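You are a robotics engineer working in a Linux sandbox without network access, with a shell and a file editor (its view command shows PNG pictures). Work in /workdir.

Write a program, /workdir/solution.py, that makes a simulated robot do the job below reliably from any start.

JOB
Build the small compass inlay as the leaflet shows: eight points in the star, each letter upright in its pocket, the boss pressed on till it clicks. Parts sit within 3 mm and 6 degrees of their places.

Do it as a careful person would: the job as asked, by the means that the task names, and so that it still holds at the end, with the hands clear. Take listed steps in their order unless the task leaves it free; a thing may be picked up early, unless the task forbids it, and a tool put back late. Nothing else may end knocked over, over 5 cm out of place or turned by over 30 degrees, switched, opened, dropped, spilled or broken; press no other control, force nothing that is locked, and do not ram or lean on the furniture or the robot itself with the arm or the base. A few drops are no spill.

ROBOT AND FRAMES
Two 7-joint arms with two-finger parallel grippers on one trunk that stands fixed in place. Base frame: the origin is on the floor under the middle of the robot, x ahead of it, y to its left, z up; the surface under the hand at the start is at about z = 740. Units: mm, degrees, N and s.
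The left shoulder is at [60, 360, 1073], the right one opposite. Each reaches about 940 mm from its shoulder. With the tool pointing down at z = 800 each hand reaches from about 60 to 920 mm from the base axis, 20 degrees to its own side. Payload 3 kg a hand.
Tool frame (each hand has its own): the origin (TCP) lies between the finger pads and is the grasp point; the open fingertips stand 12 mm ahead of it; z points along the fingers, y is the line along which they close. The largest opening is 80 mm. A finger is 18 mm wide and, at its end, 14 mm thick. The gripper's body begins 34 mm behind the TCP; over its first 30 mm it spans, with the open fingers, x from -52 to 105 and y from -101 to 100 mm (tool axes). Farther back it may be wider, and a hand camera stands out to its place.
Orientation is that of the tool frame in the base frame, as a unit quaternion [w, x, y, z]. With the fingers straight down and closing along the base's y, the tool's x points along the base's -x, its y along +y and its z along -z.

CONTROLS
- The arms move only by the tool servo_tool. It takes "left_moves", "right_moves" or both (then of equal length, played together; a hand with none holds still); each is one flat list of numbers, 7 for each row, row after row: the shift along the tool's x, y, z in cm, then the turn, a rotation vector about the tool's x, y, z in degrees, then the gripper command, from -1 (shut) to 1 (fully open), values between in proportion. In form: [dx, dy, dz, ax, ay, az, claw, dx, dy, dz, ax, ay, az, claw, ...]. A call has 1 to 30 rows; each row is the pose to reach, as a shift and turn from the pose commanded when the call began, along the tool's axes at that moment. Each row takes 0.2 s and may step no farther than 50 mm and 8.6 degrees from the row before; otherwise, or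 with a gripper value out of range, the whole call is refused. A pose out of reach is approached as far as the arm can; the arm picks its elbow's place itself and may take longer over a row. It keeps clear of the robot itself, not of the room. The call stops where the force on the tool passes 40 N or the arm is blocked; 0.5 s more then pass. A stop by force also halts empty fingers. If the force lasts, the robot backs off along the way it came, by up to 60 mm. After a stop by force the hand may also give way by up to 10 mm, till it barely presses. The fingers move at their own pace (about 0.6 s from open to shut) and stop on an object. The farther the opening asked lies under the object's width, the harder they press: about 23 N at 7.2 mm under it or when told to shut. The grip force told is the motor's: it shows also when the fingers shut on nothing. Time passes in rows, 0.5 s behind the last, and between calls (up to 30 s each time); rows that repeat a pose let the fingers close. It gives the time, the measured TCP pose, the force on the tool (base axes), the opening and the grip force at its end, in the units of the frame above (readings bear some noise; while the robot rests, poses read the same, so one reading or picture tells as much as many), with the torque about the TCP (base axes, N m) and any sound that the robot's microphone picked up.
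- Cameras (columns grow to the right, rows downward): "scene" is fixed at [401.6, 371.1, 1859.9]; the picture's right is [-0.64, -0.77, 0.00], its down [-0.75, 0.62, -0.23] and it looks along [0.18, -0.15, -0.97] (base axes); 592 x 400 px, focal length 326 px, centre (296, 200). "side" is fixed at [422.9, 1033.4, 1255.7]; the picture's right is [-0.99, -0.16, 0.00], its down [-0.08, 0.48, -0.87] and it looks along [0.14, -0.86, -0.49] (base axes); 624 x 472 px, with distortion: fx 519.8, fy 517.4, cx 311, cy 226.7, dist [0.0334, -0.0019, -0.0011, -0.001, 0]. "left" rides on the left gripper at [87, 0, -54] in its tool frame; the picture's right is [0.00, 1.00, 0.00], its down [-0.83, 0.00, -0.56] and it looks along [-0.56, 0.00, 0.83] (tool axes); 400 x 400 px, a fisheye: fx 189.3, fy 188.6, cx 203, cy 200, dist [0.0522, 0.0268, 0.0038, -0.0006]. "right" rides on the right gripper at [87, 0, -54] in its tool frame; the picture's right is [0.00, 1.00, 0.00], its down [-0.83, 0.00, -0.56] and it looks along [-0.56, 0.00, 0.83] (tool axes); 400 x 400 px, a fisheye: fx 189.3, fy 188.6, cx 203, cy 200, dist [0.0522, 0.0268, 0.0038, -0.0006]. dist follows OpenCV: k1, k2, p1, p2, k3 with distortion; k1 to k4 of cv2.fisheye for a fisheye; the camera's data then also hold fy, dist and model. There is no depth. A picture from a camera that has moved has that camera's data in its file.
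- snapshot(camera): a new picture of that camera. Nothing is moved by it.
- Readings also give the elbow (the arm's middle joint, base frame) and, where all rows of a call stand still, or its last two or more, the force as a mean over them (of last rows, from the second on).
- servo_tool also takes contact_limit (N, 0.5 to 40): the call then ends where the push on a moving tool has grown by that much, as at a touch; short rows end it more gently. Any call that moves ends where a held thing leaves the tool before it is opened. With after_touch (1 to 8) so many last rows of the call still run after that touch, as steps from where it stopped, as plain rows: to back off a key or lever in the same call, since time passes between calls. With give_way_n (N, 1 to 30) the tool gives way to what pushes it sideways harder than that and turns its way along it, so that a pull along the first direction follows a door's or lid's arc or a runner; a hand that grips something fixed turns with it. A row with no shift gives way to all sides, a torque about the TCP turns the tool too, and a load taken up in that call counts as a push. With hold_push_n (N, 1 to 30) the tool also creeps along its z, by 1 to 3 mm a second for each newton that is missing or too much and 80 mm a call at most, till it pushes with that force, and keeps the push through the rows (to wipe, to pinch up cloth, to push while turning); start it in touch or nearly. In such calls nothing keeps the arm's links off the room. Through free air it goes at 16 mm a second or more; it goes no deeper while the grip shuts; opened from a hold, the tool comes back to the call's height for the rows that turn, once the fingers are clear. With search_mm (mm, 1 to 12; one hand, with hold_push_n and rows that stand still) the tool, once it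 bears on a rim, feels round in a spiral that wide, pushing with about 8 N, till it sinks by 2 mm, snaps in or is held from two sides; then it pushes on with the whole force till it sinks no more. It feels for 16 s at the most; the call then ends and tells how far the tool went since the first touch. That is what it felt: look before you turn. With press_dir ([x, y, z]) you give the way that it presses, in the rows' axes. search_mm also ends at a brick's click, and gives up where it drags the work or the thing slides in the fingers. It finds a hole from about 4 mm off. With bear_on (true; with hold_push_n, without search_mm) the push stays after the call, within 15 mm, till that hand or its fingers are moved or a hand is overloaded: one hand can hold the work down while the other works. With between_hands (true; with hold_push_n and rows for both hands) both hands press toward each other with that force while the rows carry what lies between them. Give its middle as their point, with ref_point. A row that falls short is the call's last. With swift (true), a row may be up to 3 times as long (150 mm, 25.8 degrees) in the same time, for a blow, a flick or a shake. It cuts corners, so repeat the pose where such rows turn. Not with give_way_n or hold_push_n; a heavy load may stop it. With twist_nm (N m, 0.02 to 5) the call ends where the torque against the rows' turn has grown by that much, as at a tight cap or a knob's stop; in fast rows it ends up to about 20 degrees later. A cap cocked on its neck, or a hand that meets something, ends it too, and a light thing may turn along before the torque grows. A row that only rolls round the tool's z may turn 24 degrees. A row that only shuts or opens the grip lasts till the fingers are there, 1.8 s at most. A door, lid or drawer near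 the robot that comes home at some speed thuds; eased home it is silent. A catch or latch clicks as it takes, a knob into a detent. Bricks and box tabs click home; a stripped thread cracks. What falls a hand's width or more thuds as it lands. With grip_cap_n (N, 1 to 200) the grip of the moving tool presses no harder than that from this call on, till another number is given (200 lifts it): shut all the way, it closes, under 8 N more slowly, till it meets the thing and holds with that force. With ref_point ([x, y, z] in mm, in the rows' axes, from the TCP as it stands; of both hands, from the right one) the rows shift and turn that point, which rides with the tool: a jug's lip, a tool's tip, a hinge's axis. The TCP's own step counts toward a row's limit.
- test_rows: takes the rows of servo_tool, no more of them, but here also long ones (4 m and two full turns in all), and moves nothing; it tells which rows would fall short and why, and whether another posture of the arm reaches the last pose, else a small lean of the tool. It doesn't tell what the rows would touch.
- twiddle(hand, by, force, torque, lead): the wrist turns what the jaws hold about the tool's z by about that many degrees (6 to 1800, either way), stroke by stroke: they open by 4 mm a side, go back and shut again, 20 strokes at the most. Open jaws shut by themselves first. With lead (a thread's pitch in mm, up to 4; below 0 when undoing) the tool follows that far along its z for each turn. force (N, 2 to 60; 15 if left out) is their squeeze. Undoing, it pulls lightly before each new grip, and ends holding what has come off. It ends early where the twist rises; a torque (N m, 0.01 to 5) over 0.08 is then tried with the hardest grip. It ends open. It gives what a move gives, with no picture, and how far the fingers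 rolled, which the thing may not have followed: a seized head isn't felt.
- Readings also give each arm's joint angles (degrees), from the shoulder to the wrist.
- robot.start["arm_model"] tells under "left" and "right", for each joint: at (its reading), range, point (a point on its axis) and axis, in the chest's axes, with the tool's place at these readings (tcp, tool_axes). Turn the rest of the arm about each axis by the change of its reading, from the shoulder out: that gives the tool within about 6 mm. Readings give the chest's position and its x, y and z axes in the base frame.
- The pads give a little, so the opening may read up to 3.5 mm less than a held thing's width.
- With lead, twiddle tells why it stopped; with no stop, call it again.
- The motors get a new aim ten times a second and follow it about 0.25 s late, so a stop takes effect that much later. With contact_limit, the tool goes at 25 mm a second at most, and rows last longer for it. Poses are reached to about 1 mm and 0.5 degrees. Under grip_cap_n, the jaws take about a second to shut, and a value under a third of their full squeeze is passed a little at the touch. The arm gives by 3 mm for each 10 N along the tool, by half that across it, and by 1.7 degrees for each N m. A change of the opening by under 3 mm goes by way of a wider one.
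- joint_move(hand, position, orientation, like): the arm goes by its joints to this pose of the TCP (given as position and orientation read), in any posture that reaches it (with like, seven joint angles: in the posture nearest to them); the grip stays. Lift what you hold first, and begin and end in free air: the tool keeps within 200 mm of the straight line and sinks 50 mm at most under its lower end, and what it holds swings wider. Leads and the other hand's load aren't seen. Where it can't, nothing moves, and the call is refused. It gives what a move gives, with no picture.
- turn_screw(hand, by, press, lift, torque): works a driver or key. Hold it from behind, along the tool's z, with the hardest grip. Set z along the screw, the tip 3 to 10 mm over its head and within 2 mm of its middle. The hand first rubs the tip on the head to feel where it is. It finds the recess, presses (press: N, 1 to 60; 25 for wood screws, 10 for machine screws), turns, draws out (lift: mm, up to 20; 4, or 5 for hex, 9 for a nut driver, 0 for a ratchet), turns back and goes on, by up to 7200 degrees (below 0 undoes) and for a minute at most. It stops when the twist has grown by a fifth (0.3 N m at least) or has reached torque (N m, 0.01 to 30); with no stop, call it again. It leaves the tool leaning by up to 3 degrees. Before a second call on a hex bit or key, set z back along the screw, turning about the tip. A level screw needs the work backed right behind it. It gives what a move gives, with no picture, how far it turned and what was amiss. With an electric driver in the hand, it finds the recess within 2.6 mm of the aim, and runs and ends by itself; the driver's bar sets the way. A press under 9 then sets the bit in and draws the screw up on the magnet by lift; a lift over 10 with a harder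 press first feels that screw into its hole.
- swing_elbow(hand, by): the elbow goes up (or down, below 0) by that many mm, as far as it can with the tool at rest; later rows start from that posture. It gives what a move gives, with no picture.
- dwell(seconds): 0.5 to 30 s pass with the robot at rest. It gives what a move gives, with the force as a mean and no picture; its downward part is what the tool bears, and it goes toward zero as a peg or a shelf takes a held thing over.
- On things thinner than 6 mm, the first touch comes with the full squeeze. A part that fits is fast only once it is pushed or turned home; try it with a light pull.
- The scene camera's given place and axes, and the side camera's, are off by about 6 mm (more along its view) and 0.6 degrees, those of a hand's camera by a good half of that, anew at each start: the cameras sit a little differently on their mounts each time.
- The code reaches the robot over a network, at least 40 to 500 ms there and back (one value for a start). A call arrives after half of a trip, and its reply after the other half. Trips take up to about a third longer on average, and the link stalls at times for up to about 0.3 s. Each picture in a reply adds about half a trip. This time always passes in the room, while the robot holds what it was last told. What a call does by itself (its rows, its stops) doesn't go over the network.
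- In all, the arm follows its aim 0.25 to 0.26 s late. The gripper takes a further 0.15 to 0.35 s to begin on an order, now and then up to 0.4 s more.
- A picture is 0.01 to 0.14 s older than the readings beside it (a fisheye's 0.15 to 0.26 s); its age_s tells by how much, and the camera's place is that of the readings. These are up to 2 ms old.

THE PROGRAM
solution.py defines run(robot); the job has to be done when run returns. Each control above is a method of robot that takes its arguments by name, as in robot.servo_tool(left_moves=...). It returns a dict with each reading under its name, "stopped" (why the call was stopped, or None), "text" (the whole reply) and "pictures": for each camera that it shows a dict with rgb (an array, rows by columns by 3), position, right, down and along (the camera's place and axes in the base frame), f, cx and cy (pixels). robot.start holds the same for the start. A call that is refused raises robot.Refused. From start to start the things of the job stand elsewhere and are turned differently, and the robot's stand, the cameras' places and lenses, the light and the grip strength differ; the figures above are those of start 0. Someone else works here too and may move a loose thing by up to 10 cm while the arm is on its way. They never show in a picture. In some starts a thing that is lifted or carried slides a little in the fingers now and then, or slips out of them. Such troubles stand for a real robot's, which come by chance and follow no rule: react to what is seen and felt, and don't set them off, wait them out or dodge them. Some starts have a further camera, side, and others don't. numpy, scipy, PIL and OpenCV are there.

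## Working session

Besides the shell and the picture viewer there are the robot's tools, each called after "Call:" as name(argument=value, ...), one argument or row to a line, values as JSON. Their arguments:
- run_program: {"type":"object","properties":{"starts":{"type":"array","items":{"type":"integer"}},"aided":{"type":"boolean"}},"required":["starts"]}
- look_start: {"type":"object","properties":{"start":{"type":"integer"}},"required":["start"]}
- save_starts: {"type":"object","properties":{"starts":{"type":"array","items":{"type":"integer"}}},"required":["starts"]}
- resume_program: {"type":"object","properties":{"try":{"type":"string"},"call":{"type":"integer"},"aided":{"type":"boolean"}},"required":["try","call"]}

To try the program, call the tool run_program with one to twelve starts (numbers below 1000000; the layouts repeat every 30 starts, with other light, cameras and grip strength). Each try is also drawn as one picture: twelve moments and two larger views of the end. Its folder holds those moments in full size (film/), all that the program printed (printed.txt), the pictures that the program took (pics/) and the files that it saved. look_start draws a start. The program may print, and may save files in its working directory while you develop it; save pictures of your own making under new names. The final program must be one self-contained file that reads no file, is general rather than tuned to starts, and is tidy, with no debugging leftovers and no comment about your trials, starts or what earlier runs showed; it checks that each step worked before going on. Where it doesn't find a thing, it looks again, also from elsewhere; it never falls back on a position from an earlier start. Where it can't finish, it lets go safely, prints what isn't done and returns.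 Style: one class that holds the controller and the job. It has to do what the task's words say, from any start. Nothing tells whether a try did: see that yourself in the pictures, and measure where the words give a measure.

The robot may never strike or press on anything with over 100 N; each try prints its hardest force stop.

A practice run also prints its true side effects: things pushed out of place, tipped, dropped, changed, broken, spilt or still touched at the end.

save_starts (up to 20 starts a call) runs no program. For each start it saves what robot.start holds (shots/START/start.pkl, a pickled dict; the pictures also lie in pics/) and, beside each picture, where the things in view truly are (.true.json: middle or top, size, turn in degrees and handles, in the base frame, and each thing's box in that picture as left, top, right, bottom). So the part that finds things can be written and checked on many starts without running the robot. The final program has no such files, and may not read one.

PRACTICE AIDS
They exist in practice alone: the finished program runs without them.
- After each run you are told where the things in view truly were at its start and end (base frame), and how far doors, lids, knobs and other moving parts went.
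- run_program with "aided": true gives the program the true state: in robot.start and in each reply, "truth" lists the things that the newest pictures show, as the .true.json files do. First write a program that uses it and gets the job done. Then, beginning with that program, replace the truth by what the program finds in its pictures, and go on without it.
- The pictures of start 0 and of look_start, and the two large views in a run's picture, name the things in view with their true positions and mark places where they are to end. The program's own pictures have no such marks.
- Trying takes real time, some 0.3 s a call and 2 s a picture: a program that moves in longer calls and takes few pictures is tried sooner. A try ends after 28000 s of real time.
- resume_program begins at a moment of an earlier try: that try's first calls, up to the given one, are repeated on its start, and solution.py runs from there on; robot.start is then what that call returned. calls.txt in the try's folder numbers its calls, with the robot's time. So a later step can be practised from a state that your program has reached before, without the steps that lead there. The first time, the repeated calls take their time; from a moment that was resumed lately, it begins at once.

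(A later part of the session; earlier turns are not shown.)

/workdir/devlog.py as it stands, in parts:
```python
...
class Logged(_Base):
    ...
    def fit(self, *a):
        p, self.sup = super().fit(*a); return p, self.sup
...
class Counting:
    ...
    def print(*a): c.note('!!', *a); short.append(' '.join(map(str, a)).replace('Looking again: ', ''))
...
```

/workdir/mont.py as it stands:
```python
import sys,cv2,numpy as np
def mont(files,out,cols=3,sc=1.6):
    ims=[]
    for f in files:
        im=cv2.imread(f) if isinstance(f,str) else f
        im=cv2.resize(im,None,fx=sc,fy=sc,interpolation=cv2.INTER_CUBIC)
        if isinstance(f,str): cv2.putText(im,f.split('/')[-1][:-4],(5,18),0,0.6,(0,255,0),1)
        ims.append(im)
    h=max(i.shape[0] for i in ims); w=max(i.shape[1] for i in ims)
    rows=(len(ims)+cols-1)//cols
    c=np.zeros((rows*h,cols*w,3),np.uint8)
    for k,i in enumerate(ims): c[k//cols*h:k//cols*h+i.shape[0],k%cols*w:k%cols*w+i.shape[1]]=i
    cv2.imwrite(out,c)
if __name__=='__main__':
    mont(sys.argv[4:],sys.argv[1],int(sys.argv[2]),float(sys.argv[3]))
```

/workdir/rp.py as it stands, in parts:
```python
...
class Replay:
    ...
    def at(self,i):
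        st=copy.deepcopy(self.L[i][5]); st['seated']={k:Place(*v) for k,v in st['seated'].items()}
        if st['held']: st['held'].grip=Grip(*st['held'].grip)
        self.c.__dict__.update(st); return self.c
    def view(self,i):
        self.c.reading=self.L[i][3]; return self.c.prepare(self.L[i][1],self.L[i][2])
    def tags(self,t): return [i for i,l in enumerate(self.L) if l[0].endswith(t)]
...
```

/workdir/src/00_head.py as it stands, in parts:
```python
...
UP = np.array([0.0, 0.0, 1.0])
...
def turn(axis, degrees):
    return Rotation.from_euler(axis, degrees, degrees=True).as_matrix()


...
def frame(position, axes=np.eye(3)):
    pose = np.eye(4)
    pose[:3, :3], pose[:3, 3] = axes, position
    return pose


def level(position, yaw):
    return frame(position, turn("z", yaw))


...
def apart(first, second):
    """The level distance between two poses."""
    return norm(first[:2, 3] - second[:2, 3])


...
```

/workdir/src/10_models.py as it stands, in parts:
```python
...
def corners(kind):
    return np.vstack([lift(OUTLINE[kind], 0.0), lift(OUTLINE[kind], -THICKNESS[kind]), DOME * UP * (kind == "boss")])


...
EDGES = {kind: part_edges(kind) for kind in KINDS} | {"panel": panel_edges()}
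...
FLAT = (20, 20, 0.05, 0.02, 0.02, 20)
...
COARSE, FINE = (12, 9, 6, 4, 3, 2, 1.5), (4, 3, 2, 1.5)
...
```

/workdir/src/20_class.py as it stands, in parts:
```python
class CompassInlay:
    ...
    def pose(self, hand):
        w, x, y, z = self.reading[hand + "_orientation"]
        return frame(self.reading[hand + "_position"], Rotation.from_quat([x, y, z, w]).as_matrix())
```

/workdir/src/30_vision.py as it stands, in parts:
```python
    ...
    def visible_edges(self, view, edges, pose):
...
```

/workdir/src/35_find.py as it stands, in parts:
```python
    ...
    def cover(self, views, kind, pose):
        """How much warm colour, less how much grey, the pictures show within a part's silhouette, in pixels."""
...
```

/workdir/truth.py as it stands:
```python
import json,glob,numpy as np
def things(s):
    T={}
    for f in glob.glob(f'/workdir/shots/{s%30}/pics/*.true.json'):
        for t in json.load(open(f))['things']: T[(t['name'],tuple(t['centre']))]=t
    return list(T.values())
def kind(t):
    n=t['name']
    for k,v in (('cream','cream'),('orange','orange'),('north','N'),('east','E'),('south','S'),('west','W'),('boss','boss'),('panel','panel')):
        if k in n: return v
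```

```bash
cd /workdir && cat src/40_motion.py src/45_plan.py src/50_survey.py
```

```text
    # ------------------------------------------------------------------ moving

    def posture(self, hand, pose):
        """At a tool pose: how far the wrist is from the shoulder, the last joint is wound and the wrist is bent down."""
        along, back = pose[:3, 2], -pose[:3, 0]
        wrist = flange = pose[:3, 3] - HAND_LENGTH * along - self.shoulder[hand]
        for _ in range(4):
            span = norm(wrist)
            cosine = (FOREARM ** 2 + span ** 2 - UPPER_ARM ** 2) / (2 * FOREARM * span)
            slope = np.degrees(np.arcsin(wrist[2] / span) - np.arccos(np.clip(cosine, -1, 1))) - FOREARM_BEND
            forearm, _, upper_side = (turn("z", np.degrees(np.arctan2(wrist[1], wrist[0]))) @ turn("y", min(-slope, 78))).T
            offset = forearm - (forearm @ along) * along
            offset /= norm(offset)
            wrist = flange - WRIST_OFFSET * offset
        roll = np.degrees(np.arctan2(np.cross(back, offset) @ along, back @ offset))
        return norm(wrist), wrap(SIDE[hand] * roll + 45) - 45, -np.degrees(np.arcsin(upper_side @ along))

    def wound_yaw(self, hand, pose):
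        """The tool's yaw, counted so that a change of it never passes the last joint's stop."""
        middle = self.bearing(hand, pose) - 45 * SIDE[hand]
        return middle + wrap(yaw_of(pose) - middle)

    def between(self, hand, start, goal, step):
        yaws = [self.wound_yaw(hand, pose) for pose in (start, goal)]
        first, last = (turn("z", -yaw) @ pose[:3, :3] for yaw, pose in zip(yaws, (start, goal)))
        lean, shift = rotvec(last @ first.T), goal[:3, 3] - start[:3, 3]
        count = int(np.ceil(max(norm(shift) / step, np.hypot(yaws[1] - yaws[0], norm(lean)) / 7.5, 1)))
        return [frame(start[:3, 3] + t * shift, turn("z", yaws[0] + t * (yaws[1] - yaws[0])) @ rotation(t * lean) @ first)
                for t in np.arange(1, count + 1) / count]

    def move(self, hand, *goals, step=45.0, rest=0, opening=None, **options):
        """Moves through the goals and tells whether the tool got there; raises if a held part gets away."""
        if opening is not None:
            self.opening[hand] = opening
        path = [self.aim[hand]]
        for goal in goals:
            path += self.between(hand, path[-1], goal, step)
        path = path[1:] + path[-1:] * rest
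        while path:
            start = self.aim[hand]
            size = 30 if all(norm(rotvec(inv(start) @ pose)) < 165 for pose in path[:30]) else 21
            leg, path = path[:size], path[size:]
            rows = [float(value) for row in inv(start) @ np.array(leg)
                    for value in (*row[:3, 3] / 10, *rotvec(row), self.opening[hand] / 40 - 1)]
            self.reading = self.robot.servo_tool(**{hand + "_moves": rows}, **options)
            now = self.pose(hand)
            miss, twist = now[:3, 3] - leg[-1][:3, 3], rotvec(now @ inv(leg[-1]))
            arrived = not self.reading["stopped"] and norm(miss) < 8 and norm(twist) < 2.5
            trust = 0.3 if apart(start, now) < 60 else 0.8
            self.aim[hand] = now
            if arrived and "hold_push_n" not in options:
                self.aim[hand] = frame(leg[-1][:3, 3] + trust * miss, rotation(0.3 * twist) @ leg[-1][:3, :3])
            self.clicked |= "snap" in (self.reading.get("heard") or "")
            if self.held and hand == self.hand and self.reading[hand + "_width"] < GRIP_WIDTH[self.held.kind] - 8:
                kind, self.held = self.held.kind, None
                raise RuntimeError(f"the {kind} part left the fingers")
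            if not arrived:
                return False
        return True

    def fail(self, hand, pose, why):
        """Gives up the present attempt; later plans shy away from this pose."""
        self.failures.append((hand, pose))
        raise RuntimeError(why)

    def settle(self, hand, goal, within=0.8):
        for _ in range(3):
            if not self.move(hand, goal, step=15, rest=1):
                self.fail(hand, goal, "the hand was held up")
            if norm((self.pose(hand) - goal)[:3, 3]) < within:
                break

    def touch(self, hand, goal, force=3.0, step=1.5):
        """Creeps towards the goal and tells whether something stopped the tool."""
        self.move(hand, goal, step=step, contact_limit=force)
        return bool(self.reading["stopped"])

    def approach(self, hand, goal):
        if self.touch(hand, goal, 4.0, 3.0):
            self.fail(hand, goal, "the hand met something on its way down")
        self.settle(hand, goal)

    def push(self, hand, force, way=(0, 0, 0), **options):
        down = self.aim[hand][:3, :3].T @ -UP
        self.move(hand, shifted(self.aim[hand], way), step=4, rest=3, hold_push_n=force, press_dir=down.tolist(), **options)

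    def distance(self, hand, pose):
        return norm(pose[:2, 3] - self.shoulder[hand][:2])

    def bearing(self, hand, pose):
        x, y = pose[:2, 3] - self.shoulder[hand][:2]
        return np.degrees(np.arctan2(y, x))

    def inwards(self, hand, pose, distance):
        """The pose drawn this far towards the hand's shoulder."""
        return shifted(pose, -distance * heading(self.bearing(hand, pose)))

    def travel(self, hand, goal, opening=None):
        """Takes a hand to the goal, with the other one parked; where the arm binds, it starts afresh from its rest."""
        if hand != self.hand:
            self.park(self.hand)
        self.hand = hand
        if not self.route(hand, goal, opening) or self.wound_up(hand):
            self.park(hand)
            if not self.route(hand, goal, opening):
                self.fail(hand, goal, "the hand did not get through")

    def wound_up(self, hand):
        """Whether the shoulder has turned round towards its stop, as it may when the elbow passes over it."""
        swing, pitch = self.reading[hand + "_joint angles"][:2]
        return abs(swing) > (110 if pitch < 0 else 160)

    def raised(self, pose):
        """The pose at a height at which the fingers and what they hold pass over everything."""
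        return at_height(pose, max(pose[2, 3], self.table + 80 + 25 * bool(self.held and self.held.askew)))

    def route(self, hand, goal, opening):
        """Goes to the goal above all parts, drawing back where the straight way would overreach or graze the leaflet."""
        start, end = self.raised(self.aim[hand]), self.raised(goal)

        def way(backs):
            return [start, self.inwards(hand, start, backs[0]), self.inwards(hand, end, backs[1]), end]

        def trouble(backs):
            poses = [pose for pair in itertools.pairwise(way(backs)) for pose in self.between(hand, *pair, 40)]
            span = max(self.posture(hand, pose)[0] for pose in poses)
            return max(span - LONGEST_SPAN + 4, 0) + self.crowding(*poses) + sum(backs) / 100

        backs = (0, 0) if trouble((0, 0)) == 0 else min(itertools.product((0, 50, 120), repeat=2), key=trouble)
        stops = [pose for before, pose in itertools.pairwise([self.aim[hand], *way(backs), goal]) if not np.allclose(before, pose)]
        return self.move(hand, *stops, step=25 if self.held else 45, rest=4, opening=opening)

    def park(self, hand):
        """Takes the hand up, back and aside; going there by the joints also brings back the arm's usual posture."""
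        now, rest = self.aim[hand], tool([380, 480 * SIDE[hand], self.table + 280])
        back = self.inwards(hand, now, max(self.distance(hand, now) - 560, 0))
        self.move(hand, self.raised(now), at_height(back, rest[2, 3]))
        if self.pose(hand)[2, 3] < rest[2, 3] - 60:
            raise RuntimeError(f"the {hand} hand does not come up")
        try:
            self.reading = self.robot.joint_move(hand=hand, position=rest[:3, 3].tolist(), orientation=[0, 0, 1, 0], like=REST_JOINTS)
            self.aim[hand] = self.pose(hand)
        except self.robot.Refused:
            self.move(hand, rest)

    def overlook(self, hand, spot, height, yaw=0.0, lean=0.0):
        """A picture from above a pose, or from as near to it as is easy; the yaw counts from the arm's direction."""
        pose = tool([*spot[:2, 3], self.table + height], self.bearing(hand, spot) + yaw * SIDE[hand], lean)
        pose = self.inwards(hand, pose, self.distance(hand, spot) - np.clip(self.distance(hand, spot), 340, 760))
        pose = self.inwards(hand, pose, 1.7 * self.crowding(pose))
        self.travel(hand, pose, None if self.held else 80)
        return self.look(hand)

    def hand_for(self, pose):
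        """The hand at work, unless it is empty and the other one is much nearer."""
        return self.hand if self.held else min(HANDS, key=lambda hand: self.distance(hand, pose) - 100 * (hand == self.hand))

    # ------------------------------------------------------------------ planning

    def leaflet_gap(self, points):
        """How far each point is from the leaflet and the space behind it."""
        x, y, z = np.moveaxis(carry(inv(self.leaflet), points), -1, 0)
        before = z * np.cos(np.radians(LEAFLET_SLOPE)) - y * np.sin(np.radians(LEAFLET_SLOPE))
        return np.max([before, abs(x) - LEAFLET_WIDTH / 2, z - LEAFLET_HEIGHT], axis=0)

    def crowding(self, *poses):
        """By how much the hand comes too near the leaflet at these tool poses."""
        if self.leaflet is None:
            return 0.0
        return max(25 - min(self.leaflet_gap(carry(pose, HAND_SHELL)).min() for pose in poses), 0)

    def obstacles(self, spot, without=None):
        """Outline, inverse level pose and top height of each thing on the table near a pose."""
        things = [(part.kind, part.pose) for part in self.loose if part is not without]
        things += [(place.kind, self.panel @ place.pose) for place in self.seated.values()]
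        near = [(OUTLINE[kind], pose, carry(pose, corners(kind))[:, 2].max()) for kind, pose in things if apart(pose, spot) < 190]
        near += [(OUTLINE["panel"], self.panel, self.panel[2, 3]), (OUTLINE["peg"], self.panel, self.panel[2, 3] + PEG_TOP)]
        return [(outline, inv(levelled(pose)), top) for outline, pose, top in near]

    def headroom(self, points, obstacles, margin):
        """How far each of these points can sink before it meets something."""
        ground = np.full(len(points), self.table)
        for outline, inverse, top in obstacles:
            ground = np.where(outside(outline, carry(inverse, points)) < margin, np.maximum(ground, top), ground)
        return points[:, 2] - ground

    def strain(self, hand, pose):
        """How unwelcome a tool pose is: near the arm's limits or the leaflet, or like one that has failed."""
        span, roll, bend = self.posture(hand, pose)
        if span > LONGEST_SPAN or abs(roll + 45) > WIDEST_ROLL:
            return np.inf
        failed = sum(other == hand and apart(pose, bad) < 45 and norm(rotvec(inv(bad) @ pose)) < 15 for other, bad in self.failures)
        return ((max(span - 695, 0, 270 - span) / 11) ** 2 + max(abs(roll + 45) - 110, 0) / 30 + max(12 - bend, 0) / 5
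                + failed + self.crowding(pose) / 2)

    def grips(self, kind, pose, drop, without=None):
        """Cost and greatest depth of each grip (hand, yaw, lean) on a part at a pose, or this far above it."""
        obstacles, ways = self.obstacles(pose, without), {}
        for hand, yaw, lean in itertools.product(HANDS, GRIP_YAWS[kind], LEANS):
            on_top = levelled(pose) @ grip_pose(yaw, lean, 0)
            cost = self.strain(hand, shifted(on_top, -GRIP_DEPTH * UP)) + (lean / 25) ** 2
            if cost < np.inf:
                tips = fingertips(on_top, GRIP_WIDTH[kind] + FINGER_ROOM * (1 + (drop < 0)))
                depth = min(self.headroom(tips, obstacles, 2.0).min() + drop, GRIP_DEPTH)
                shell = self.headroom(carry(on_top, HAND_SHELL), obstacles, 8.0).min() - depth + max(drop, 0)
                ways[hand, yaw, lean] = (cost + max(4 - shell, 0) / 2, depth)
        return ways

    @staticmethod
    def pair(taking, leaving):
        """The cheapest Grip that serves at both ends of a carry, with its cost."""
        best = (np.inf, None)
        for key in sorted(taking.keys() & leaving.keys()):
            (first, depth), (second, other) = taking[key], leaving[key]
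            bite = min(depth, other) - 9 * np.sin(np.radians(abs(key[2])))
            cost = first + second + 0.15 * max(10 - bite, 0) + 2 * max(5.5 - bite, 0)
            if cost < best[0]:
                best = (cost, Grip(*key, max(min(depth, other), 5.0)))
        return best

    def seats(self, place):
        """The turns in which a part is right in this place, each with its grips."""
        turns = [place._replace(pose=place.pose @ level([0, 0, 0], yaw)) for yaw in range(0, 360, max(PERIOD[place.kind], 90))]
        return [(turned, self.grips(place.kind, self.panel @ turned.pose, ENTRY[place.kind][2])) for turned in turns]

    def rests(self, kind, near, without=None):
        """Poses on bare table round the panel at which a part can be set down, near a pose and handy for both arms."""
        reach, free = np.abs(OUTLINE[kind]).max(), []
        spots = self.panel[:2, 3] + np.vstack([circle(205 + reach, 20), circle(265 + reach, 20, 9)])
        for x, y in spots[(spots[:, 0] > 420) & (spots[:, 0] < 800) & (abs(spots[:, 1]) < 480)]:
            spot = level([x, y, self.table + THICKNESS[kind]], 0)
            around = carry(spot, lift(np.vstack([circle(radius, 16) for radius in (5, 25, reach + 15)]), 0))
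            if (self.leaflet_gap(around).min() > 50 and all(apart(spot, bad) > 45 for _, bad in self.failures[-5:])
                    and self.headroom(around, self.obstacles(spot, without), 8.0).min() > THICKNESS[kind] - 1):
                free.append(spot)
        free.sort(key=lambda spot: apart(spot, near) + 3 * max(0, *(self.distance(hand, spot) - 740 for hand in HANDS)))
        return [spot @ level([0, 0, 0], yaw) for spot in free[:4] for yaw in range(0, 360, 45)]

    def plan_direct(self, parts, seats):
        """The cheapest carry of one of these parts to a place: cost, part, Grip and place."""
        plans = [(np.inf, None, None, None)]
        for part in parts:
            taking = self.grips(part.kind, part.pose, -2.5, part)
            for place, leaving in seats:
                cost, grip = self.pair(taking, leaving) if place.kind == part.kind else (np.inf, None)
                if grip:
                    cost += apart(part.pose, self.panel @ place.pose) / 1000 + 0.3 * (grip.hand != self.hand)
                    plans.append((cost, part, grip, place))
        return min(plans, key=lambda plan: plan[0])

    def plan_relay(self, part, seats):
        """The cheapest way to a place by a rest on the table: cost of both carries, part, first Grip and rest."""
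        taking, plans = self.grips(part.kind, part.pose, -2.5, part), [(np.inf, None, None, None)]
        for rest in self.rests(part.kind, part.pose, part):
            first, grip = self.pair(taking, self.grips(part.kind, rest, 0, part))
            again = self.grips(part.kind, rest, -2.5, part)
            second = min((self.pair(again, leaving)[0] for place, leaving in seats if place.kind == part.kind), default=0)
            plans.append((first + second + 2 + apart(part.pose, rest) / 1000, part, grip, rest))
        return min(plans, key=lambda plan: plan[0])

    # ------------------------------------------------------------------ taking bearings

    def scan_room(self):
        """Finds the panel and the leaflet roughly, with both arms out of the scene camera's way."""
        for hand in HANDS:
            self.park(hand)
        views = [self.look(camera) for camera in ("scene", *HANDS)]
        self.panel = self.face_north(views[:1], self.spot_panel(views[:1], self.table + PANEL_HEIGHT)[0])
        self.leaflet = self.spot_leaflet(views)[1]

    def feel_table(self, hand):
        """Learns the table's height from a touch on the panel's ring."""
        spots = [self.panel @ level([x, y, FINGERTIP], 0) for x, y in circle(POCKET_RADIUS, 4, 45)]
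        spot = min(spots, key=lambda spot: self.distance(hand, spot))
        contact = tool(spot[:3, 3], self.bearing(hand, spot))
        self.travel(hand, shifted(contact, 25 * UP), 0)
        if self.touch(hand, shifted(contact, -15 * UP)):
            self.push(hand, 3)
            self.table = self.pose(hand)[2, 3] - FINGERTIP - PANEL_HEIGHT
            self.panel = at_height(self.panel, self.table + PANEL_HEIGHT)

    def calibrate(self, hand):
        """Learns from views of the panel where it lies and where the hand's camera sits."""
        for _ in range(5):
            views = [self.overlook(hand, self.panel, 160)]
            rough, score = self.spot_panel(views, self.table + PANEL_HEIGHT)
            if score < 0.4:
                self.scan_room()
                continue
            self.panel = rough
            if hand == HANDS[0]:
                self.feel_table(hand)
            middle = self.inwards(hand, self.panel, max(self.distance(hand, self.panel) - 720, 0))
            views += [self.overlook(hand, shifted(middle, (x, y * SIDE[hand], 0)), *stance) for x, y, *stance in CALIBRATION]
            self.panel, misfit = self.fit_mount(hand, views, self.face_north(views, self.panel))
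            if misfit < 0.6:
                return
            self.mount[hand] = self.nominal_mount[hand]
        raise RuntimeError(f"the {hand} camera got no steady view of the panel")

    def track_panel(self, view, guess):
        """Takes the panel's pose from a picture, if that shows it near the guess."""
        covers = [(place.kind, guess @ place.pose) for place in self.seated.values()]
        covers += [(self.held.kind, view["tool"] @ self.held.pose)] if self.held else []
        view = self.without(view, [carry(pose, corners(kind)) for kind, pose in covers])
        pose, support = self.fit([view], EDGES["panel"], guess, LEVEL, COARSE)
        found = support > 0.6 and abs(pose - guess)[2, 3] < 3 and len(self.visible_edges(view, EDGES["panel"], pose)) > 60
        if found:
            self.panel = at_height(levelled(pose), self.table + PANEL_HEIGHT)
        return found

    def find_panel(self):
        """Looks for the panel from above, from one side after another; returns the picture that shows it."""
        for yaw in (0, -60, 40, -120):
            view = self.overlook(self.hand_for(self.panel), self.panel, 110 if self.held else 160, yaw)
            rough, score = self.spot_panel([view], self.table + PANEL_HEIGHT)
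            if self.track_panel(view, self.panel) or self.track_panel(view, self.face_north([view], rough)):
                return view
            if score > 0.4:
                self.panel = self.face_north([view], rough)
            elif not self.held:
                self.scan_room()
        raise RuntimeError("the panel is not to be seen")

    def survey(self):
        """Looks over the table on both sides of the panel, more closely each time, till no part is missing."""
        for height, yaw, xs, ys in SURVEYS:
            if any(map(self.lacking, KINDS)):
                views = [self.overlook(hand, level([x, self.panel[1, 3] + SIDE[hand] * y, 0], 0), height, yaw)
                         for hand in sorted(HANDS, key=lambda hand: hand != self.hand) for y in ys for x in xs]
                self.take_stock(views)
                if yaw:
                    self.find_strays(views)

    def measure(self, views, place):
        """The part that lies in or nearly in a place, if the pictures show one there."""
        found = []
        for rise, slack in itertools.product((0, 5, 10), (LEVEL, FREE)):
            part = self.sighting(views, place.kind, shifted(self.panel @ place.pose, rise * UP), slack, COARSE[2:], TOP_EDGES)
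            if part.doubt < 0.9 and slack == LEVEL and self.lies_in(part, place, 4) and abs(part.pose[2, 3] - (self.panel @ place.pose)[2, 3]) < 2.5:
                return part
            found.append(part)
        part = min(found, key=lambda part: part.doubt)
        return part if part.doubt < 0.9 and self.lies_in(part, place, 12) else None
```

```bash
cd /workdir && cat src/60_job.py; cat devlog.py ex8.py rp.py t36.py t37.py t34.py nn.sh ov.py dev.py
```

```text
    # ------------------------------------------------------------------ handling parts

    def forget(self, part):
        self.loose = [other for other in self.loose if other is not part]

    def pick(self, part, grip):
        hand, kind, relative, askew = grip.hand, part.kind, grip_pose(*grip[1:]), not self.on_table(part)
        self.travel(hand, shifted(levelled(part.pose) @ relative @ frame(-20 * UP), 30 * UP), GRIP_WIDTH[kind] + 2 * FINGER_ROOM)
        self.forget(part)
        part = self.sighting([self.look(hand)] + part.views * askew, kind, part.pose, FREE if askew else FLAT, COARSE[1:])
        if part.doubt > 0.9 and (part.support < 0.75 or part.doubt > 1.5):
            raise RuntimeError(f"the {kind} part is not where it was seen")
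        goal = levelled(part.pose) @ relative
        self.approach(hand, shifted(goal, (grip.depth + 3 + 10 * askew) * UP))
        if not self.touch(hand, goal, 4.0, 2.0):
            self.settle(hand, goal)
        elif (self.pose(hand) - goal)[2, 3] > askew * (grip.depth - 4):
            self.fail(hand, goal, f"a finger met something beside the {kind} part")
        self.move(hand, self.aim[hand], rest=5, opening=0)
        if not -2.5 < self.reading[hand + "_width"] - GRIP_WIDTH[kind] < 2.5 + 8 * askew:
            self.fail(hand, goal, f"the fingers missed the {kind} part")
        in_hand = inv(self.pose(hand)) @ part.pose
        in_hand[1, 3] = 0
        if not askew:
            view = self.look(hand)
            pose, support = self.fit([view], EDGES[kind], view["tool"] @ in_hand, FLAT, COARSE[2:])
            if support < 0.5:
                self.fail(hand, goal, f"the {kind} part does not sit in the fingers as meant")
            in_hand = inv(view["tool"]) @ pose
        self.held = SimpleNamespace(kind=kind, pose=in_hand, grip=grip, askew=askew)

    def track_held(self, view):
        """Follows the held part if the picture shows that it has slid in the fingers."""
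        edges, before = EDGES[self.held.kind], view["tool"] @ self.held.pose
        pose, support = self.fit([view], edges, before, FLAT, FINE)
        if support < 0.6 or apart(pose, before) > 1.3 or abs(yaw_of(inv(before) @ pose)) > 2:
            guesses = [view["tool"] @ frame([0, 0, sink], turn("y", tilt)) @ self.held.pose for sink in (0, 4) for tilt in (0, -8, 8)]
            pose, support = max((self.fit([view], edges, guess, HELD, COARSE[2:], self.held.pose[:3, :3]) for guess in guesses),
                                key=lambda fit: fit[1])
        if support < 0.5:
            raise RuntimeError(f"the {self.held.kind} part has slid in the fingers")
        self.held.pose = inv(view["tool"]) @ pose

    def let_go(self):
        """Opens the fingers just enough, and rises."""
        hand, self.held = self.hand, None
        opening = np.clip(self.reading[hand + "_width"] + FINGER_ROOM, self.opening[hand], 80)
        self.move(hand, self.aim[hand], rest=4, opening=opening)
        self.move(hand, self.raised(self.aim[hand]), step=12)

    def set_down(self, rest):
        kind, goal = self.held.kind, rest @ grip_pose(*self.held.grip[1:])
        self.travel(self.hand, self.raised(goal))
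        self.touch(self.hand, shifted(goal, -6 * UP), 3.0, 2.0)
        self.let_go()
        self.loose.append(SimpleNamespace(kind=kind, pose=rest, views=[]))

    def put_away(self):
        """Sets the held part down on the nearest free spot that this grip can reach."""
        hand, now = self.hand, self.aim[self.hand]

        def cost(rest):
            ways = self.grips(self.held.kind, rest, 0)
            return ways.get(self.held.grip[:3], (np.inf,))[0] + norm(rotvec(inv(now) @ rest @ inv(self.held.pose))) / 200

        rest = min(self.rests(self.held.kind, now), key=cost, default=None)
        if rest is None:
            raise RuntimeError(f"there is no free spot for the {hand} hand's part")
        self.set_down(rest)

    def turn_over(self):
        """Passes the held part to the other hand, which takes it from the opposite side, fingertips to fingertips."""
        held, taker, thickness = self.held, OTHER[self.hand], THICKNESS[self.held.kind]
        offer = tool([500, 0, self.table + 150], 90 * SIDE[self.hand], 90)
        facing = frame((2 * FINGERTIP + TIP_GAP) * UP, turn("x", 180))
        self.travel(self.hand, offer)
        self.settle(self.hand, offer)
        try:
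            if self.route(taker, offer @ facing @ frame(-50 * UP), GRIP_WIDTH[held.kind] + 2 * FINGER_ROOM):
                self.settle(taker, offer @ facing @ frame(-20 * UP))
                self.touch(taker, offer @ facing)
                self.move(taker, self.aim[taker], rest=5, opening=0)
            if abs(self.reading[taker + "_width"] - GRIP_WIDTH[held.kind]) > 3:
                raise RuntimeError(f"the {taker} hand got no hold of the {held.kind} part")
            self.hand, held.pose = taker, facing @ held.pose @ frame(-thickness * UP, turn("y", 180))
            held.grip = Grip(taker, (180 - held.grip.yaw) % 360, 0, thickness - held.grip.depth - TIP_GAP)
        finally:
            free = OTHER[self.hand]
            self.move(free, self.aim[free], rest=4, opening=80)
            self.move(free, self.aim[free] @ frame(-80 * UP), step=10)
            self.park(free)

    def insert(self, place):
        """Brings the held part into its place; the first touch tells whether it has gone in or stands on a rim."""
        hand, (outwards, entry, _) = self.hand, ENTRY[place.kind]

        def tool_at(y, z):
            return self.panel @ place.pose @ level([0, y, z], 0) @ inv(self.held.pose)

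        def is_in():
            return self.clicked if place.kind == "boss" else (self.pose(hand) - tool_at(0, 0))[2, 3] < RECESS - 2.2

        for _ in range(5):
            if self.strain(hand, tool_at(0, 0)) == np.inf:
                raise RuntimeError(f"the place of the {place.name} is out of reach with this grip")
            self.travel(hand, self.raised(tool_at(0, 0)))
            view = self.look(hand)
            self.track_held(view)
            if not self.track_panel(view, self.panel):
                self.find_panel()
                continue
            self.approach(hand, tool_at(outwards, entry + 3))
            self.touch(hand, tool_at(outwards, 2.5))
            for _ in range(2):
                if not is_in():
                    self.push(hand, 20 if place.kind == "boss" else 8, search_mm=4)
            if is_in() and place.kind == "cream":
                self.touch(hand, tool_at(3, 2.5), 2.0, 1.0)
            if is_in() and self.track_panel(self.look(hand), self.panel):
                return self.let_go()
        self.fail(hand, tool_at(0, 0), f"the {place.name} did not go in")

    def drag(self, spot, way, force, without=None):
        """Lays the shut fingertips on a spot and draws what lies under them along the way."""
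        spot = level(spot[:3, 3], self.bearing(self.hand_for(spot), spot))
        ways = self.grips("boss", spot, GRIP_DEPTH, without)
        if not ways:
            raise RuntimeError("a part lies out of reach")
        hand, yaw, lean = min(ways, key=lambda key: ways[key][0] + self.distance(key[0], spot) / 1000)
        contact = spot @ grip_pose(yaw, lean, 0)
        self.travel(hand, shifted(contact, 25 * UP), 0)
        self.approach(hand, shifted(contact, 6 * UP))
        if self.touch(hand, shifted(contact, -4 * UP)):
            self.push(hand, force)
            self.push(hand, force, way)
        self.move(hand, shifted(self.aim[hand], 25 * UP), step=10)

    def draw_clear(self, part):
        """Draws a part that is hard to grip to a freer spot within easy reach."""
        obstacles = self.obstacles(part.pose, part)

        def merit(way):
            lane = part.pose[:3, 3] + np.linspace(0.3, 1, 4)[:, None] * way
            gaps = np.min([outside(outline, carry(inverse, lane)) for outline, inverse, _ in obstacles] + [self.leaflet_gap(lane)], axis=0)
            distance = min(self.distance(hand, shifted(part.pose, way)) for hand in HANDS)
            return np.minimum(gaps, 60).mean() - max(distance - 770, 420 - distance, 0) / 2 - norm(way) / 20

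        self.drag(part.pose, max(lift(np.vstack([circle(50, 16), circle(100, 16)]), 0), key=merit), 4, part)
        self.forget(part)
        self.take_stock([self.overlook(self.hand, self.aim[self.hand], 130)])
        if any(apart(part.pose, other.pose) < 10 for other in self.loose):
            self.fail(self.hand, part.pose, f"the {part.kind} part did not follow the finger")

    def draw_panel(self, place):
        """Draws the panel a little towards the arm that is nearer to a place out of reach."""
        hand = min(HANDS, key=lambda hand: self.distance(hand, self.panel @ place.pose))
        spots = [self.panel @ level([x, y, 0], 0) for x, y in circle(POCKET_RADIUS, 4, 45)]
        self.drag(min(spots, key=lambda spot: self.distance(hand, spot)), -25 * heading(self.bearing(hand, self.panel)), 25)
        self.find_panel()

    # ------------------------------------------------------------------ the job

    def inspect(self, places):
        """Looks at these places from two sides and presses home what lies nearly right; returns the pictures."""
        for attempt, yaws in enumerate(((0, -90), (-130, -40), (30, -60))):
            middle, height = (self.panel, 150) if len(places) > 1 else (self.panel @ places[0].pose, 100)
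            hand = self.hand_for(middle)
            views = [self.overlook(hand, middle, height, yaw) for yaw in yaws]
            if not all(self.track_panel(view, self.panel) for view in views):
                raise RuntimeError("the panel has moved")
            doubtful = []
            for place, part in [(place, self.measure(views, place)) for place in places]:
                if part and self.lies_in(part, place, SNUG if attempt < 2 else TOLERANCE) and (place.kind != "boss" or self.clicked):
                    self.seated[place.name] = place
                elif attempt < 2 and (self.press_home(part, place) if part else place.name in self.seated):
                    doubtful.append(place)
                else:
                    self.seated.pop(place.name, None)
                    self.adopt([part] if part else [])
            if not doubtful:
                return views
            places = doubtful

    def press_home(self, part, place):
        """Presses on a part and draws it into its place, if it lies nearly enough right for that."""
        offset = inv(self.panel @ place.pose) @ part.pose
        if norm(offset[:2, 3]) > (TOLERANCE if place.kind == "boss" else 8) or abs(wrap(yaw_of(offset), PERIOD[part.kind])) > 6:
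            return False
        if place.kind == "boss":
            self.drag(shifted(part.pose, DOME * UP), np.zeros(3), 30)
        else:
            self.drag(part.pose, (self.panel @ place.pose - part.pose)[:3, 3] * (1, 1, 0), 6)
        return True

    def recover(self):
        """Empties the hand, and finds out afresh where everything near it and on the panel lies."""
        if self.held:
            self.find_panel()
            self.put_away()
        else:
            self.let_go()
        where = self.aim[self.hand]
        views = [self.overlook(self.hand, where, 170)]
        if not self.track_panel(views[0], self.panel):
            self.find_panel()
        self.loose = list(filter(self.on_table, self.loose))
        self.take_stock(views)
        if any(map(self.lacking, KINDS)):
            views.append(self.overlook(self.hand, where, 150, -90))
            self.take_stock(views[1:])
        if any(map(self.lacking, KINDS)) or apart(where, self.panel) < 250:
            self.find_strays(views + self.inspect(PLACES))

    def advance(self, step):
        """Does the next useful thing for a step of the leaflet."""
        places = [place for place in step if place.name not in self.seated]
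        kinds = {place.kind for place in places}
        if not any(part.kind in kinds for part in self.loose):
            self.survey()
        strays = [part for part in self.loose if not self.on_table(part)]
        parts = strays or [part for part in self.loose if part.kind in kinds]
        if not parts:
            raise RuntimeError(f"no {places[0].kind} part is to be seen")
        seats = [] if strays else [seat for place in places for seat in self.seats(place)]
        if seats and not any(cost < 6 for _, ways in seats for cost, _ in ways.values()):
            return self.draw_panel(places[0])
        plan = self.plan_direct(parts, seats)
        if plan[0] > 4:
            plan = min([plan] + [self.plan_relay(part, seats) for part in parts], key=lambda plan: plan[0])
        cost, part, grip, goal = plan
        if cost > 7 and (awkward := [part for part in parts if self.needs_drawing(part, cost)]):
            return self.draw_clear(awkward[0])
        if cost == np.inf:
            raise RuntimeError(f"there is no way to bring the {places[0].name} to its place")
        self.pick(part, grip)
        if not isinstance(goal, Place):
            return self.set_down(goal)
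        self.insert(goal)
        self.seated[goal.name] = goal
        self.inspect([goal] if len(places) > 1 else list(self.seated.values()))
        if any(map(self.lacking, kinds)) and goal.name not in self.seated:
            raise RuntimeError(f"the {goal.name} does not lie in its place")

    def needs_drawing(self, part, cost):
        """Whether a part lies so badly that it is better drawn aside first; a finger has little hold on the boss's dome."""
        taking = self.grips(part.kind, part.pose, -2.5, part)
        hopeless = part.kind == "boss" or any(apart(part.pose, bad) < 1e-6 for _, bad in self.failures)
        return cost == np.inf if hopeless else self.pair(taking, taking)[0] > 5

    def open_step(self):
        return next((step for step in STEPS if any(place.name not in self.seated for place in step)), None)

    def build(self):
        troubles, calibrated, unsure = (RuntimeError, self.robot.Refused), False, False
        for _ in range(60):
            try:
                if not calibrated:
                    self.scan_room()
                    for hand in HANDS:
                        self.calibrate(hand)
                    calibrated = True
                elif unsure:
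                    self.recover()
                elif self.open_step():
                    self.advance(self.open_step())
                else:
                    break
                unsure = False
            except troubles as trouble:
                print(f"Looking again: {trouble}.")
                unsure = True
        for action in [self.put_away] * bool(self.held) + [self.let_go, lambda: self.park(self.hand)]:
            with contextlib.suppress(*troubles):
                action()
        missing = [place.name for place in PLACES if place.name not in self.seated]
        print(f"Not in place: {', '.join(missing)}." if missing else "The compass is built.")


def run(robot):
    CompassInlay(robot).build()


import pickle, time, copy, traceback
np.set_printoptions(suppress=True, precision=1, linewidth=200)
_Base = CompassInlay
class Logged(_Base):
    log, notes, calls = [], [], 0
    def note(self, *a):
        self.notes.append(f"[{self.calls} {self.reading.get('clock', 0):.0f}s p{len(self.log)}] " + ' '.join(str(x) for x in a))
    def state(self):
        s = {k: v for k, v in self.__dict__.items() if k not in ('robot', 'reading', 'calls')}
        s['seated'] = {k: tuple(v) for k, v in s['seated'].items()}
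        if s['held']: s['held'] = SimpleNamespace(**dict(vars(s['held']), grip=tuple(s['held'].grip)))
        s['loose'] = [SimpleNamespace(**dict(vars(p), views=[])) for p in s['loose']]
        return copy.deepcopy(s)
    def look(self, camera):
        r = self.robot.snapshot(camera=camera); p = r['pictures'][camera]; self.calls += 1
        tag = '/'.join(f.name for f in traceback.extract_stack()[:-1] if hasattr(_Base, f.name) and f.name not in ('build', 'advance', 'overlook'))
        self.log.append((tag, camera, p, {k: v for k, v in self.reading.items() if k not in ('pictures', 'text')}, r.get('truth'), self.state(), self.calls))
        return self.prepare(camera, p)
    def move(self, hand, *goals, **o):
        try: ok = super().move(hand, *goals, **o)
        finally:
            r = self.reading
            if 'hold_push_n' in o or 'contact_limit' in o or r['stopped'] or r.get('heard'):
                self.note('    mv', {k: v for k, v in o.items() if k in ('contact_limit', 'hold_push_n', 'search_mm')}, 'miss', (self.pose(hand) - goals[-1])[:3, 3], 'F', r[hand + '_force'], 'w', r[hand + '_width'], (r['stopped'] or '').split('): ')[-1][:60], r.get('heard') or '')
        if not ok and not r['stopped'] and 'hold_push_n' not in o: self.note('    SHORT', (self.pose(hand) - goals[-1])[:3, 3], rotvec(self.pose(hand) @ inv(goals[-1])), self.posture(hand, goals[-1]), r[hand + '_joint angles'])
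        return ok
    def fit_mount(self, hand, views, panel):
        p, m = super().fit_mount(hand, views, panel); D = inv(self.nominal_mount[hand]) @ self.mount[hand]
        self.note('cal', hand, p[:3, 3], f'{yaw_of(p):.2f} misfit {m:.2f}', D[:3, 3], rotvec(D), f'table {self.table:.2f}'); return p, m
    def track_panel(self, view, guess):
        old = self.panel; ok = super().track_panel(view, guess); d = inv(old) @ self.panel
        if not ok or norm(d[:2, 3]) > 1 or abs(yaw_of(d)) > .5: self.note('   panel', ok, d[:2, 3], f'{yaw_of(d):.1f} s{self.sup:.2f}')
        return ok
    def fit(self, *a):
        p, self.sup = super().fit(*a); return p, self.sup
    def track_held(self, view):
        old = self.held.pose
        try: super().track_held(view)
        finally: self.note('   held', (self.held.pose - old)[:3, 3], rotvec(self.held.pose @ inv(old)), f's{self.sup:.2f}')
    def adopt(self, found):
        before = list(self.loose); super().adopt(found)
        self.note('stock', ' '.join(f"{p.kind[0]}({p.pose[0,3]:.0f},{p.pose[1,3]:.0f}{'' if self.on_table(p) else ' z%.0f t%.0f' % (p.pose[2,3], tilt_of(p.pose))} {p.doubt:.2f})" for p in self.loose if not any(p is q for q in before)), 'lacking', [k for k in KINDS if self.lacking(k)])
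    def measure(self, views, place):
        p = super().measure(views, place)
        if p: d = inv(self.panel @ place.pose) @ p.pose; self.note('   meas', place.name, d[:3, 3], rotvec(d), f'{p.doubt:.2f}', '' if self.lies_in(p, place, SNUG) else 'AMISS')
        elif place.name in self.seated: self.note('   meas', place.name, 'NONE')
        return p
    def pick(self, part, grip):
        self.note('PICK', part.kind, part.pose[:3, 3], tuple(grip[:3]), f'{grip.depth:.1f}'); super().pick(part, grip)
        self.note('   got', (inv(self.held.pose) - grip_pose(*grip[1:]))[:3, 3], rotvec(self.held.pose @ grip_pose(*grip[1:])), f's{self.sup:.2f}', self.reading[grip.hand + '_width'])
    def insert(self, place): self.note(' INSERT', place.name); super().insert(place)
    def set_down(self, rest): self.note(' SET DOWN', rest[:3, 3]); super().set_down(rest)
    def drag(self, spot, way, force, without=None): self.note(' DRAG', spot[:3, 3], way, force); super().drag(spot, way, force, without)
    def park(self, hand):
        j = self.reading[hand + '_joint angles']; super().park(hand); r = self.reading
        if abs(j[0]) > 100 or r['stopped'] or abs(r[hand + '_joint angles'][2]) > 25: self.note(' PARK', hand, j, '->', r[hand + '_joint angles'], r['stopped'])
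class Counting:
    def __init__(self, robot): self.r = robot
    def __getattr__(self, name): return getattr(self.r, name)
    def servo_tool(self, **k): self.c.calls += 1; return self.r.servo_tool(**k)
    def joint_move(self, **k):
        self.c.calls += 1
        try: return self.r.joint_move(**k)
        except self.r.Refused as e: self.c.note('REFUSED', e); raise
_print = print
def run(robot):
    global print
    r = Counting(robot); c = r.c = Logged(r); short = []
    def print(*a): c.note('!!', *a); short.append(' '.join(map(str, a)).replace('Looking again: ', ''))
    try: c.build()
    except Exception: c.note(traceback.format_exc()); short.append(traceback.format_exc()[-400:])
    finally:
        open('notes.txt', 'w').write('\n'.join(c.notes) + '\n'); _print(' | '.join(short)[-400:])
        pickle.dump(c.log, open('log.pkl', 'wb'))

def _build(self):
    self.scan_room()
    for hand in HANDS: self.calibrate(hand)
    self.survey()
    rng = np.random.default_rng(int(self.robot.start['left_position'][0] * 10))
    todo = sorted(self.loose, key=lambda p: apart(p.pose, self.panel))
    used = []
    for part in todo:
        try:
            ways = {k: v for k, v in self.grips(part.kind, part.pose, -2.5, part).items() if k[2] == 0}
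            cost, grip = self.pair(ways, ways)
            if cost > 6: continue
            spots = []
            for side in range(8):
                for along in (-35, 35):
                    spot = self.panel @ level([0, 0, 0], 45 * side) @ level([160 + rng.uniform(0, 9), along, 0], rng.choice([0, 180]) + rng.normal(0, 12))
                    goal = at_height(spot @ grip_pose(*grip[1:]), self.table + 80)
                    if self.strain(grip.hand, goal) < 1 and all(apart(spot, u) > 85 for u in used): spots.append((spot, goal))
            if not spots: continue
            self.pick(part, grip)
            spot, goal = spots[rng.integers(len(spots))]
            self.travel(grip.hand, goal); self.held = None; used.append(spot)
            self.move(grip.hand, goal, rest=5, opening=80)
            self.note('dropped', part.kind, spot[:3, 3])
            for h, y in ((170, 0), (150, -90), (130, -150)): self.overlook(self.hand, spot, h, y)
        except RuntimeError as e:
            print(e)
            if self.held: self.put_away()
            else: self.let_go()
Logged.build = _build
from dev import *
exec(source())
from truth import kind
import copy
class Replay:
    def __init__(self,run):
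        self.L=pickle.load(open(f'runs/{run}/log.pkl','rb')); s=int(run.split('start')[1])%30
        self.c=CompassInlay(types.SimpleNamespace(start=pickle.load(open(f'shots/{s}/start.pkl','rb'))))
    def at(self,i):
        st=copy.deepcopy(self.L[i][5]); st['seated']={k:Place(*v) for k,v in st['seated'].items()}
        if st['held']: st['held'].grip=Grip(*st['held'].grip)
        self.c.__dict__.update(st); return self.c
    def view(self,i):
        self.c.reading=self.L[i][3]; return self.c.prepare(self.L[i][1],self.L[i][2])
    def tags(self,t): return [i for i,l in enumerate(self.L) if l[0].endswith(t)]
def overlay(c,v,edges,P,size=100,sc=3,reach=1.5):
    sh=c.visible_edges(v,edges,P); px,n,stg=c.find_edges(v,sh,P,reach); pr=c.project(v,carry(P,sh['point']))
    m=np.round((pr.min(0)+pr.max(0))/2-size/2).astype(int).clip(0,400-size)
    im=cv2.resize(np.clip(v['rgb'][m[1]:m[1]+size,m[0]:m[0]+size,::-1]*110*(0.6+.4*v['mask'][m[1]:m[1]+size,m[0]:m[0]+size,None]),0,255).astype(np.uint8),None,fx=sc,fy=sc,interpolation=cv2.INTER_CUBIC)
    for p,q,s in zip(pr,px,stg):
        a=np.round((p-m+.5)*sc-.5).astype(int); b=np.round((q-m+.5)*sc-.5).astype(int)
        cv2.line(im,tuple(map(int,a)),tuple(map(int,b)),(0,255,0) if s>.1 else (0,255,255) if s>.03 else (255,0,255),1); im[a[1]%len(im),a[0]%len(im)]=255
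    return im
from rp import *
from truth import kind as kindof
import re
for run in sys.argv[1:]:
    R=Replay(run); idx=[i for i,l in enumerate(R.L) if l[0]=='' ]
    n=2 if run[:3]=='017' else 3
    ks=[l.split()[4 if n==3 else 5] for l in open(f'runs/{run}/notes.txt') if ' dropped ' in l or 'down at' in l]
    for j,i in enumerate(idx[::n]):
        c=R.at(i); views=[R.view(i+d) for d in range(n)]; k=ks[j]
        if n==2: c.loose.pop()
        c.lacking=lambda kk:int(kk==k); m=len(c.loose); t=time.time()
        c.find_tumbled(views,views[0]['tool'])
        T=[t_ for d in range(n) for t_ in R.L[i+d][4] if kindof(t_)==k]
        out=[]
        for p in c.loose[m:]:
            mid=carry(p.pose,corners(k)); tt=min(T,key=lambda t_:norm(np.array(t_['centre'])-mid.mean(0))) if T else {'centre':0}
            out.append(f"{mid.mean(0)} true {tt['centre']} zz {p.pose[2,2]:.2f} low {mid[:,2].min()-c.table:.1f} d{p.doubt:.2f}")
        print(run[-2:],i,k,f'{time.time()-t:.0f}s',*out)
from rp import *
for run,ii,pop in (('017_start62',(19,20),1),('016_start72',(81,82),0),('016_start72',(81,82,83,84),0)):
    R=Replay(run); c=R.at(ii[0]); views=[R.view(i) for i in ii]
    if pop: c.loose.pop()
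    old=c.likeliest
    def lk(views,kind,guesses,slack):
        p=old(views,kind,guesses,slack); print(run,kind,p.pose[:3,3],p.pose[2,:3],round(p.doubt,2),carry(p.pose,corners(kind))[:,2].min(),[round(g[2,2]) for g in guesses]); return p
    c.likeliest=lk; c.find_tumbled(views,views[0]['tool']); print([k for k in KINDS if c.lacking(k)],c.held)
from rp import *
import os
def flip(kind,P):
    z=corners(kind)[:,2]; return P@frame((z.min()+z.max())*UP,turn('x',180))
def ev(c,views,kind,guess,slack):
    p,s=c.fit(views,EDGES[kind],guess,slack,COARSE[1:]); return np.array([(s-.5)*sum(len(c.visible_edges(v,EDGES[kind],p)) for v in views),c.cover(views,kind,p)/5]),s,p
res={k:[] for k in ('cream','orange','boss')}
for run in sorted(os.listdir('runs')):
    if run[:3] not in('013','014','016'): continue
    R=Replay(run)
    for i in R.tags('pick/pick'):
        if R.L[i-1][0].endswith('pick'): continue
        c=R.at(i); v=R.view(i)
        prev=[p for j in range(i-1,i-4,-1) for p in R.L[j][5]['loose'] if apart(p.pose,v['tool'])<45 and p.kind in res]
        if not prev: continue
        k=prev[0].kind; a,s,P=ev(c,[v],k,prev[0].pose,FLAT)
        if s<.6: continue
        b,s2,_=ev(c,[v],k,flip(k,P),FLAT); res[k].append((sum(a-b),*(a-b),run,i))
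for k in res:
    res[k].sort(); print(k,len(res[k]),[('%.1f (%.1f %.1f) %s %d'%r) for r in res[k][:4]],np.median([r[0] for r in res[k]]))
R=Replay('017_start62')
for i in (19,20,23,24,43,44):
    c=R.at(i); v=R.view(i); k=c.loose[-1].kind; P=c.loose[-1].pose@level([0,0,0],180)
    a,s,P=ev(c,[v],k,P,FLAT); b,s2,Q=ev(c,[v],k,flip(k,P),FLAT); print(k,b-a)
#!/bin/bash
# condensed notes
grep -v "mv {'contact_limit': [0-9.]*} miss .* w [0-9.]*  $" $1/notes.txt | sed -e "s/the force on the tool changed by.*/TOUCH/; s/it sank and bears again, or is held from two sides; the comm/SANK/; s/{'hold_push_n': \([0-9]*\), 'search_mm': 4}/search\1/; s/{'hold_push_n': \([0-9]*\)}/push\1/; s/{'contact_limit': \([0-9.]*\)}/lim\1/; s/ F \[[^]]*\]//; s/  */ /g" | cut -c1-150
from dev import *
exec(source())
from mont import mont
L=pickle.load(open(sys.argv[1]+'/log.pkl','rb'))
ims=[]
for i in map(int,sys.argv[2:]):
    im=L[i][2]['rgb'][20:340,20:380,::-1].copy(); cv2.putText(im,f'{i} {L[i][0]}',(3,12),0,.45,(0,255,0),1); ims.append(im)
if ims: mont(ims,'v/a.png',4 if len(ims)>6 else 3,1.0)
import pickle, types, glob, sys, time
import numpy as np
np.set_printoptions(suppress=True,precision=2,linewidth=200)
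def source():
    return ''.join(open(f).read() for f in sorted(glob.glob('/workdir/src/[0-9]*.py')))
```

```bash
cd /workdir && python ov.py runs/013_start11 23 62 && cp v/a.png v/b.png && python ov.py runs/016_start75 28 && python -c "
import cv2,numpy as np
a=cv2.imread('v/b.png');b=cv2.imread('v/a.png');print(a.shape,b.shape)
cv2.imwrite('v/a.png',np.hstack([a[:,:720],b[:,:360]]))"
```

```text
(320, 1080, 3) (320, 1080, 3)
```

View /workdir/v/a.png

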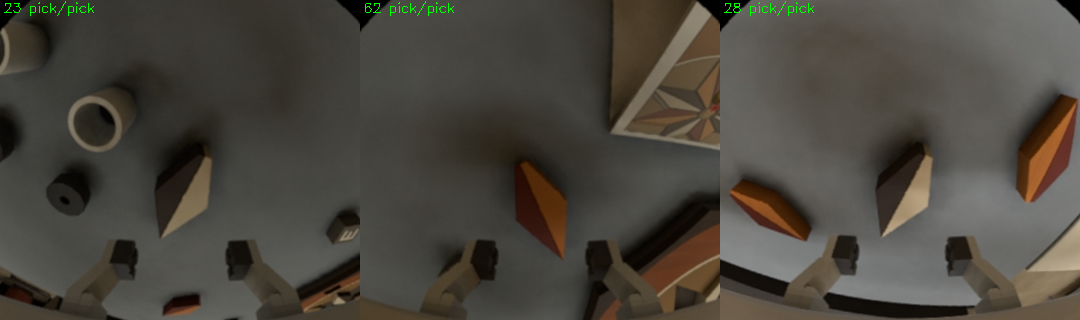

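```bash
cd /workdir && cat > t38.py <<'EOF'
from rp import *
import os
def flip(kind,P):
    z=corners(kind)[:,2]; return P@frame((z.min()+z.max())*UP,turn('x',180))
def ev(c,views,kind,guess,slack):
    p,s=c.fit(views,EDGES[kind],guess,slack,COARSE[3:]); return np.array([(s-.5)*sum(len(c.visible_edges(v,EDGES[kind],p)) for v in views),c.cover(views,kind,p)/5]),s,p
res={k:[] for k in ('cream','orange','boss')}
for run in sorted(os.listdir('runs')):
    if run[:3] not in('013','014','016'): continue
    R=Replay(run)
    for i in R.tags('pick/pick'):
        if R.L[i-1][0].endswith('pick'): continue
        c=R.at(i); v=R.view(i)
        prev=[p for j in range(i-1,i-4,-1) for p in R.L[j][5]['loose'] if apart(p.pose,v['tool'])<45 and p.kind in res]
        if not prev: continue
        k=prev[0].kind; P,s=c.fit([v],EDGES[k],prev[0].pose,FLAT,COARSE[1:]); a,s,P=ev(c,[v],k,P,FLAT)
        if s<.6: continue
        b,s2,_=ev(c,[v],k,flip(k,P),FLAT); res[k].append((*(a-b),run[-2:],i))
for k in res:
    for j in (0,1):
        res[k].sort(key=lambda r:r[j]); print(k,len(res[k]),[('(%.1f %.1f) %s %d'%r) for r in res[k][:4]],np.median([r[j] for r in res[k]]))
R=Replay('017_start62')
for i in (19,20,23,24,43,44):
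    c=R.at(i); v=R.view(i); k=c.loose[-1].kind; P=c.loose[-1].pose@level([0,0,0],180)
    P,s=c.fit([v],EDGES[k],P,FLAT,COARSE[1:])
    a,s,P=ev(c,[v],k,P,FLAT); b,s2,Q=ev(c,[v],k,flip(k,P),FLAT); print(k,b-a)
EOF
time python t38.py
```

```text
cream 55 ['(-0.1 36.6) 74 35', '(1.8 -24.5) 11 23', '(4.9 22.0) 10 29', '(5.3 28.0) 56 31'] 16.182877134531722
cream 55 ['(1.8 -24.5) 11 23', '(7.0 -9.4) 75 28', '(15.8 -7.0) 51 23', '(12.3 0.3) 16 35'] 38.22930908203125
orange 67 ['(-5.7 40.6) 72 50', '(2.2 28.3) 52 62', '(2.7 -12.1) 11 62', '(4.9 32.9) 68 47'] 19.004243433475494
orange 67 ['(2.7 -12.1) 11 62', '(2.2 28.3) 52 62', '(14.2 32.0) 69 41', '(15.0 32.7) 16 43'] 41.478215907719346
boss 18 ['(46.6 -0.4) 75 108', '(47.9 35.7) 62 91', '(48.7 19.2) 74 97', '(51.5 35.6) 11 96'] 66.6140716473938
boss 18 ['(46.6 -0.4) 75 108', '(48.7 19.2) 74 97', '(72.3 33.0) 52 97', '(57.2 35.3) 69 91'] 47.96857571991552
cream [17.02 27.97]
cream [ 0.12 15.68]
orange [12.34 18.68]
orange [ 6.48 20.29]
boss [38.62  7.85]
boss [44.77  6.78]
real	0m9.446s
user	0m9.343s
sys	0m0.275s
```

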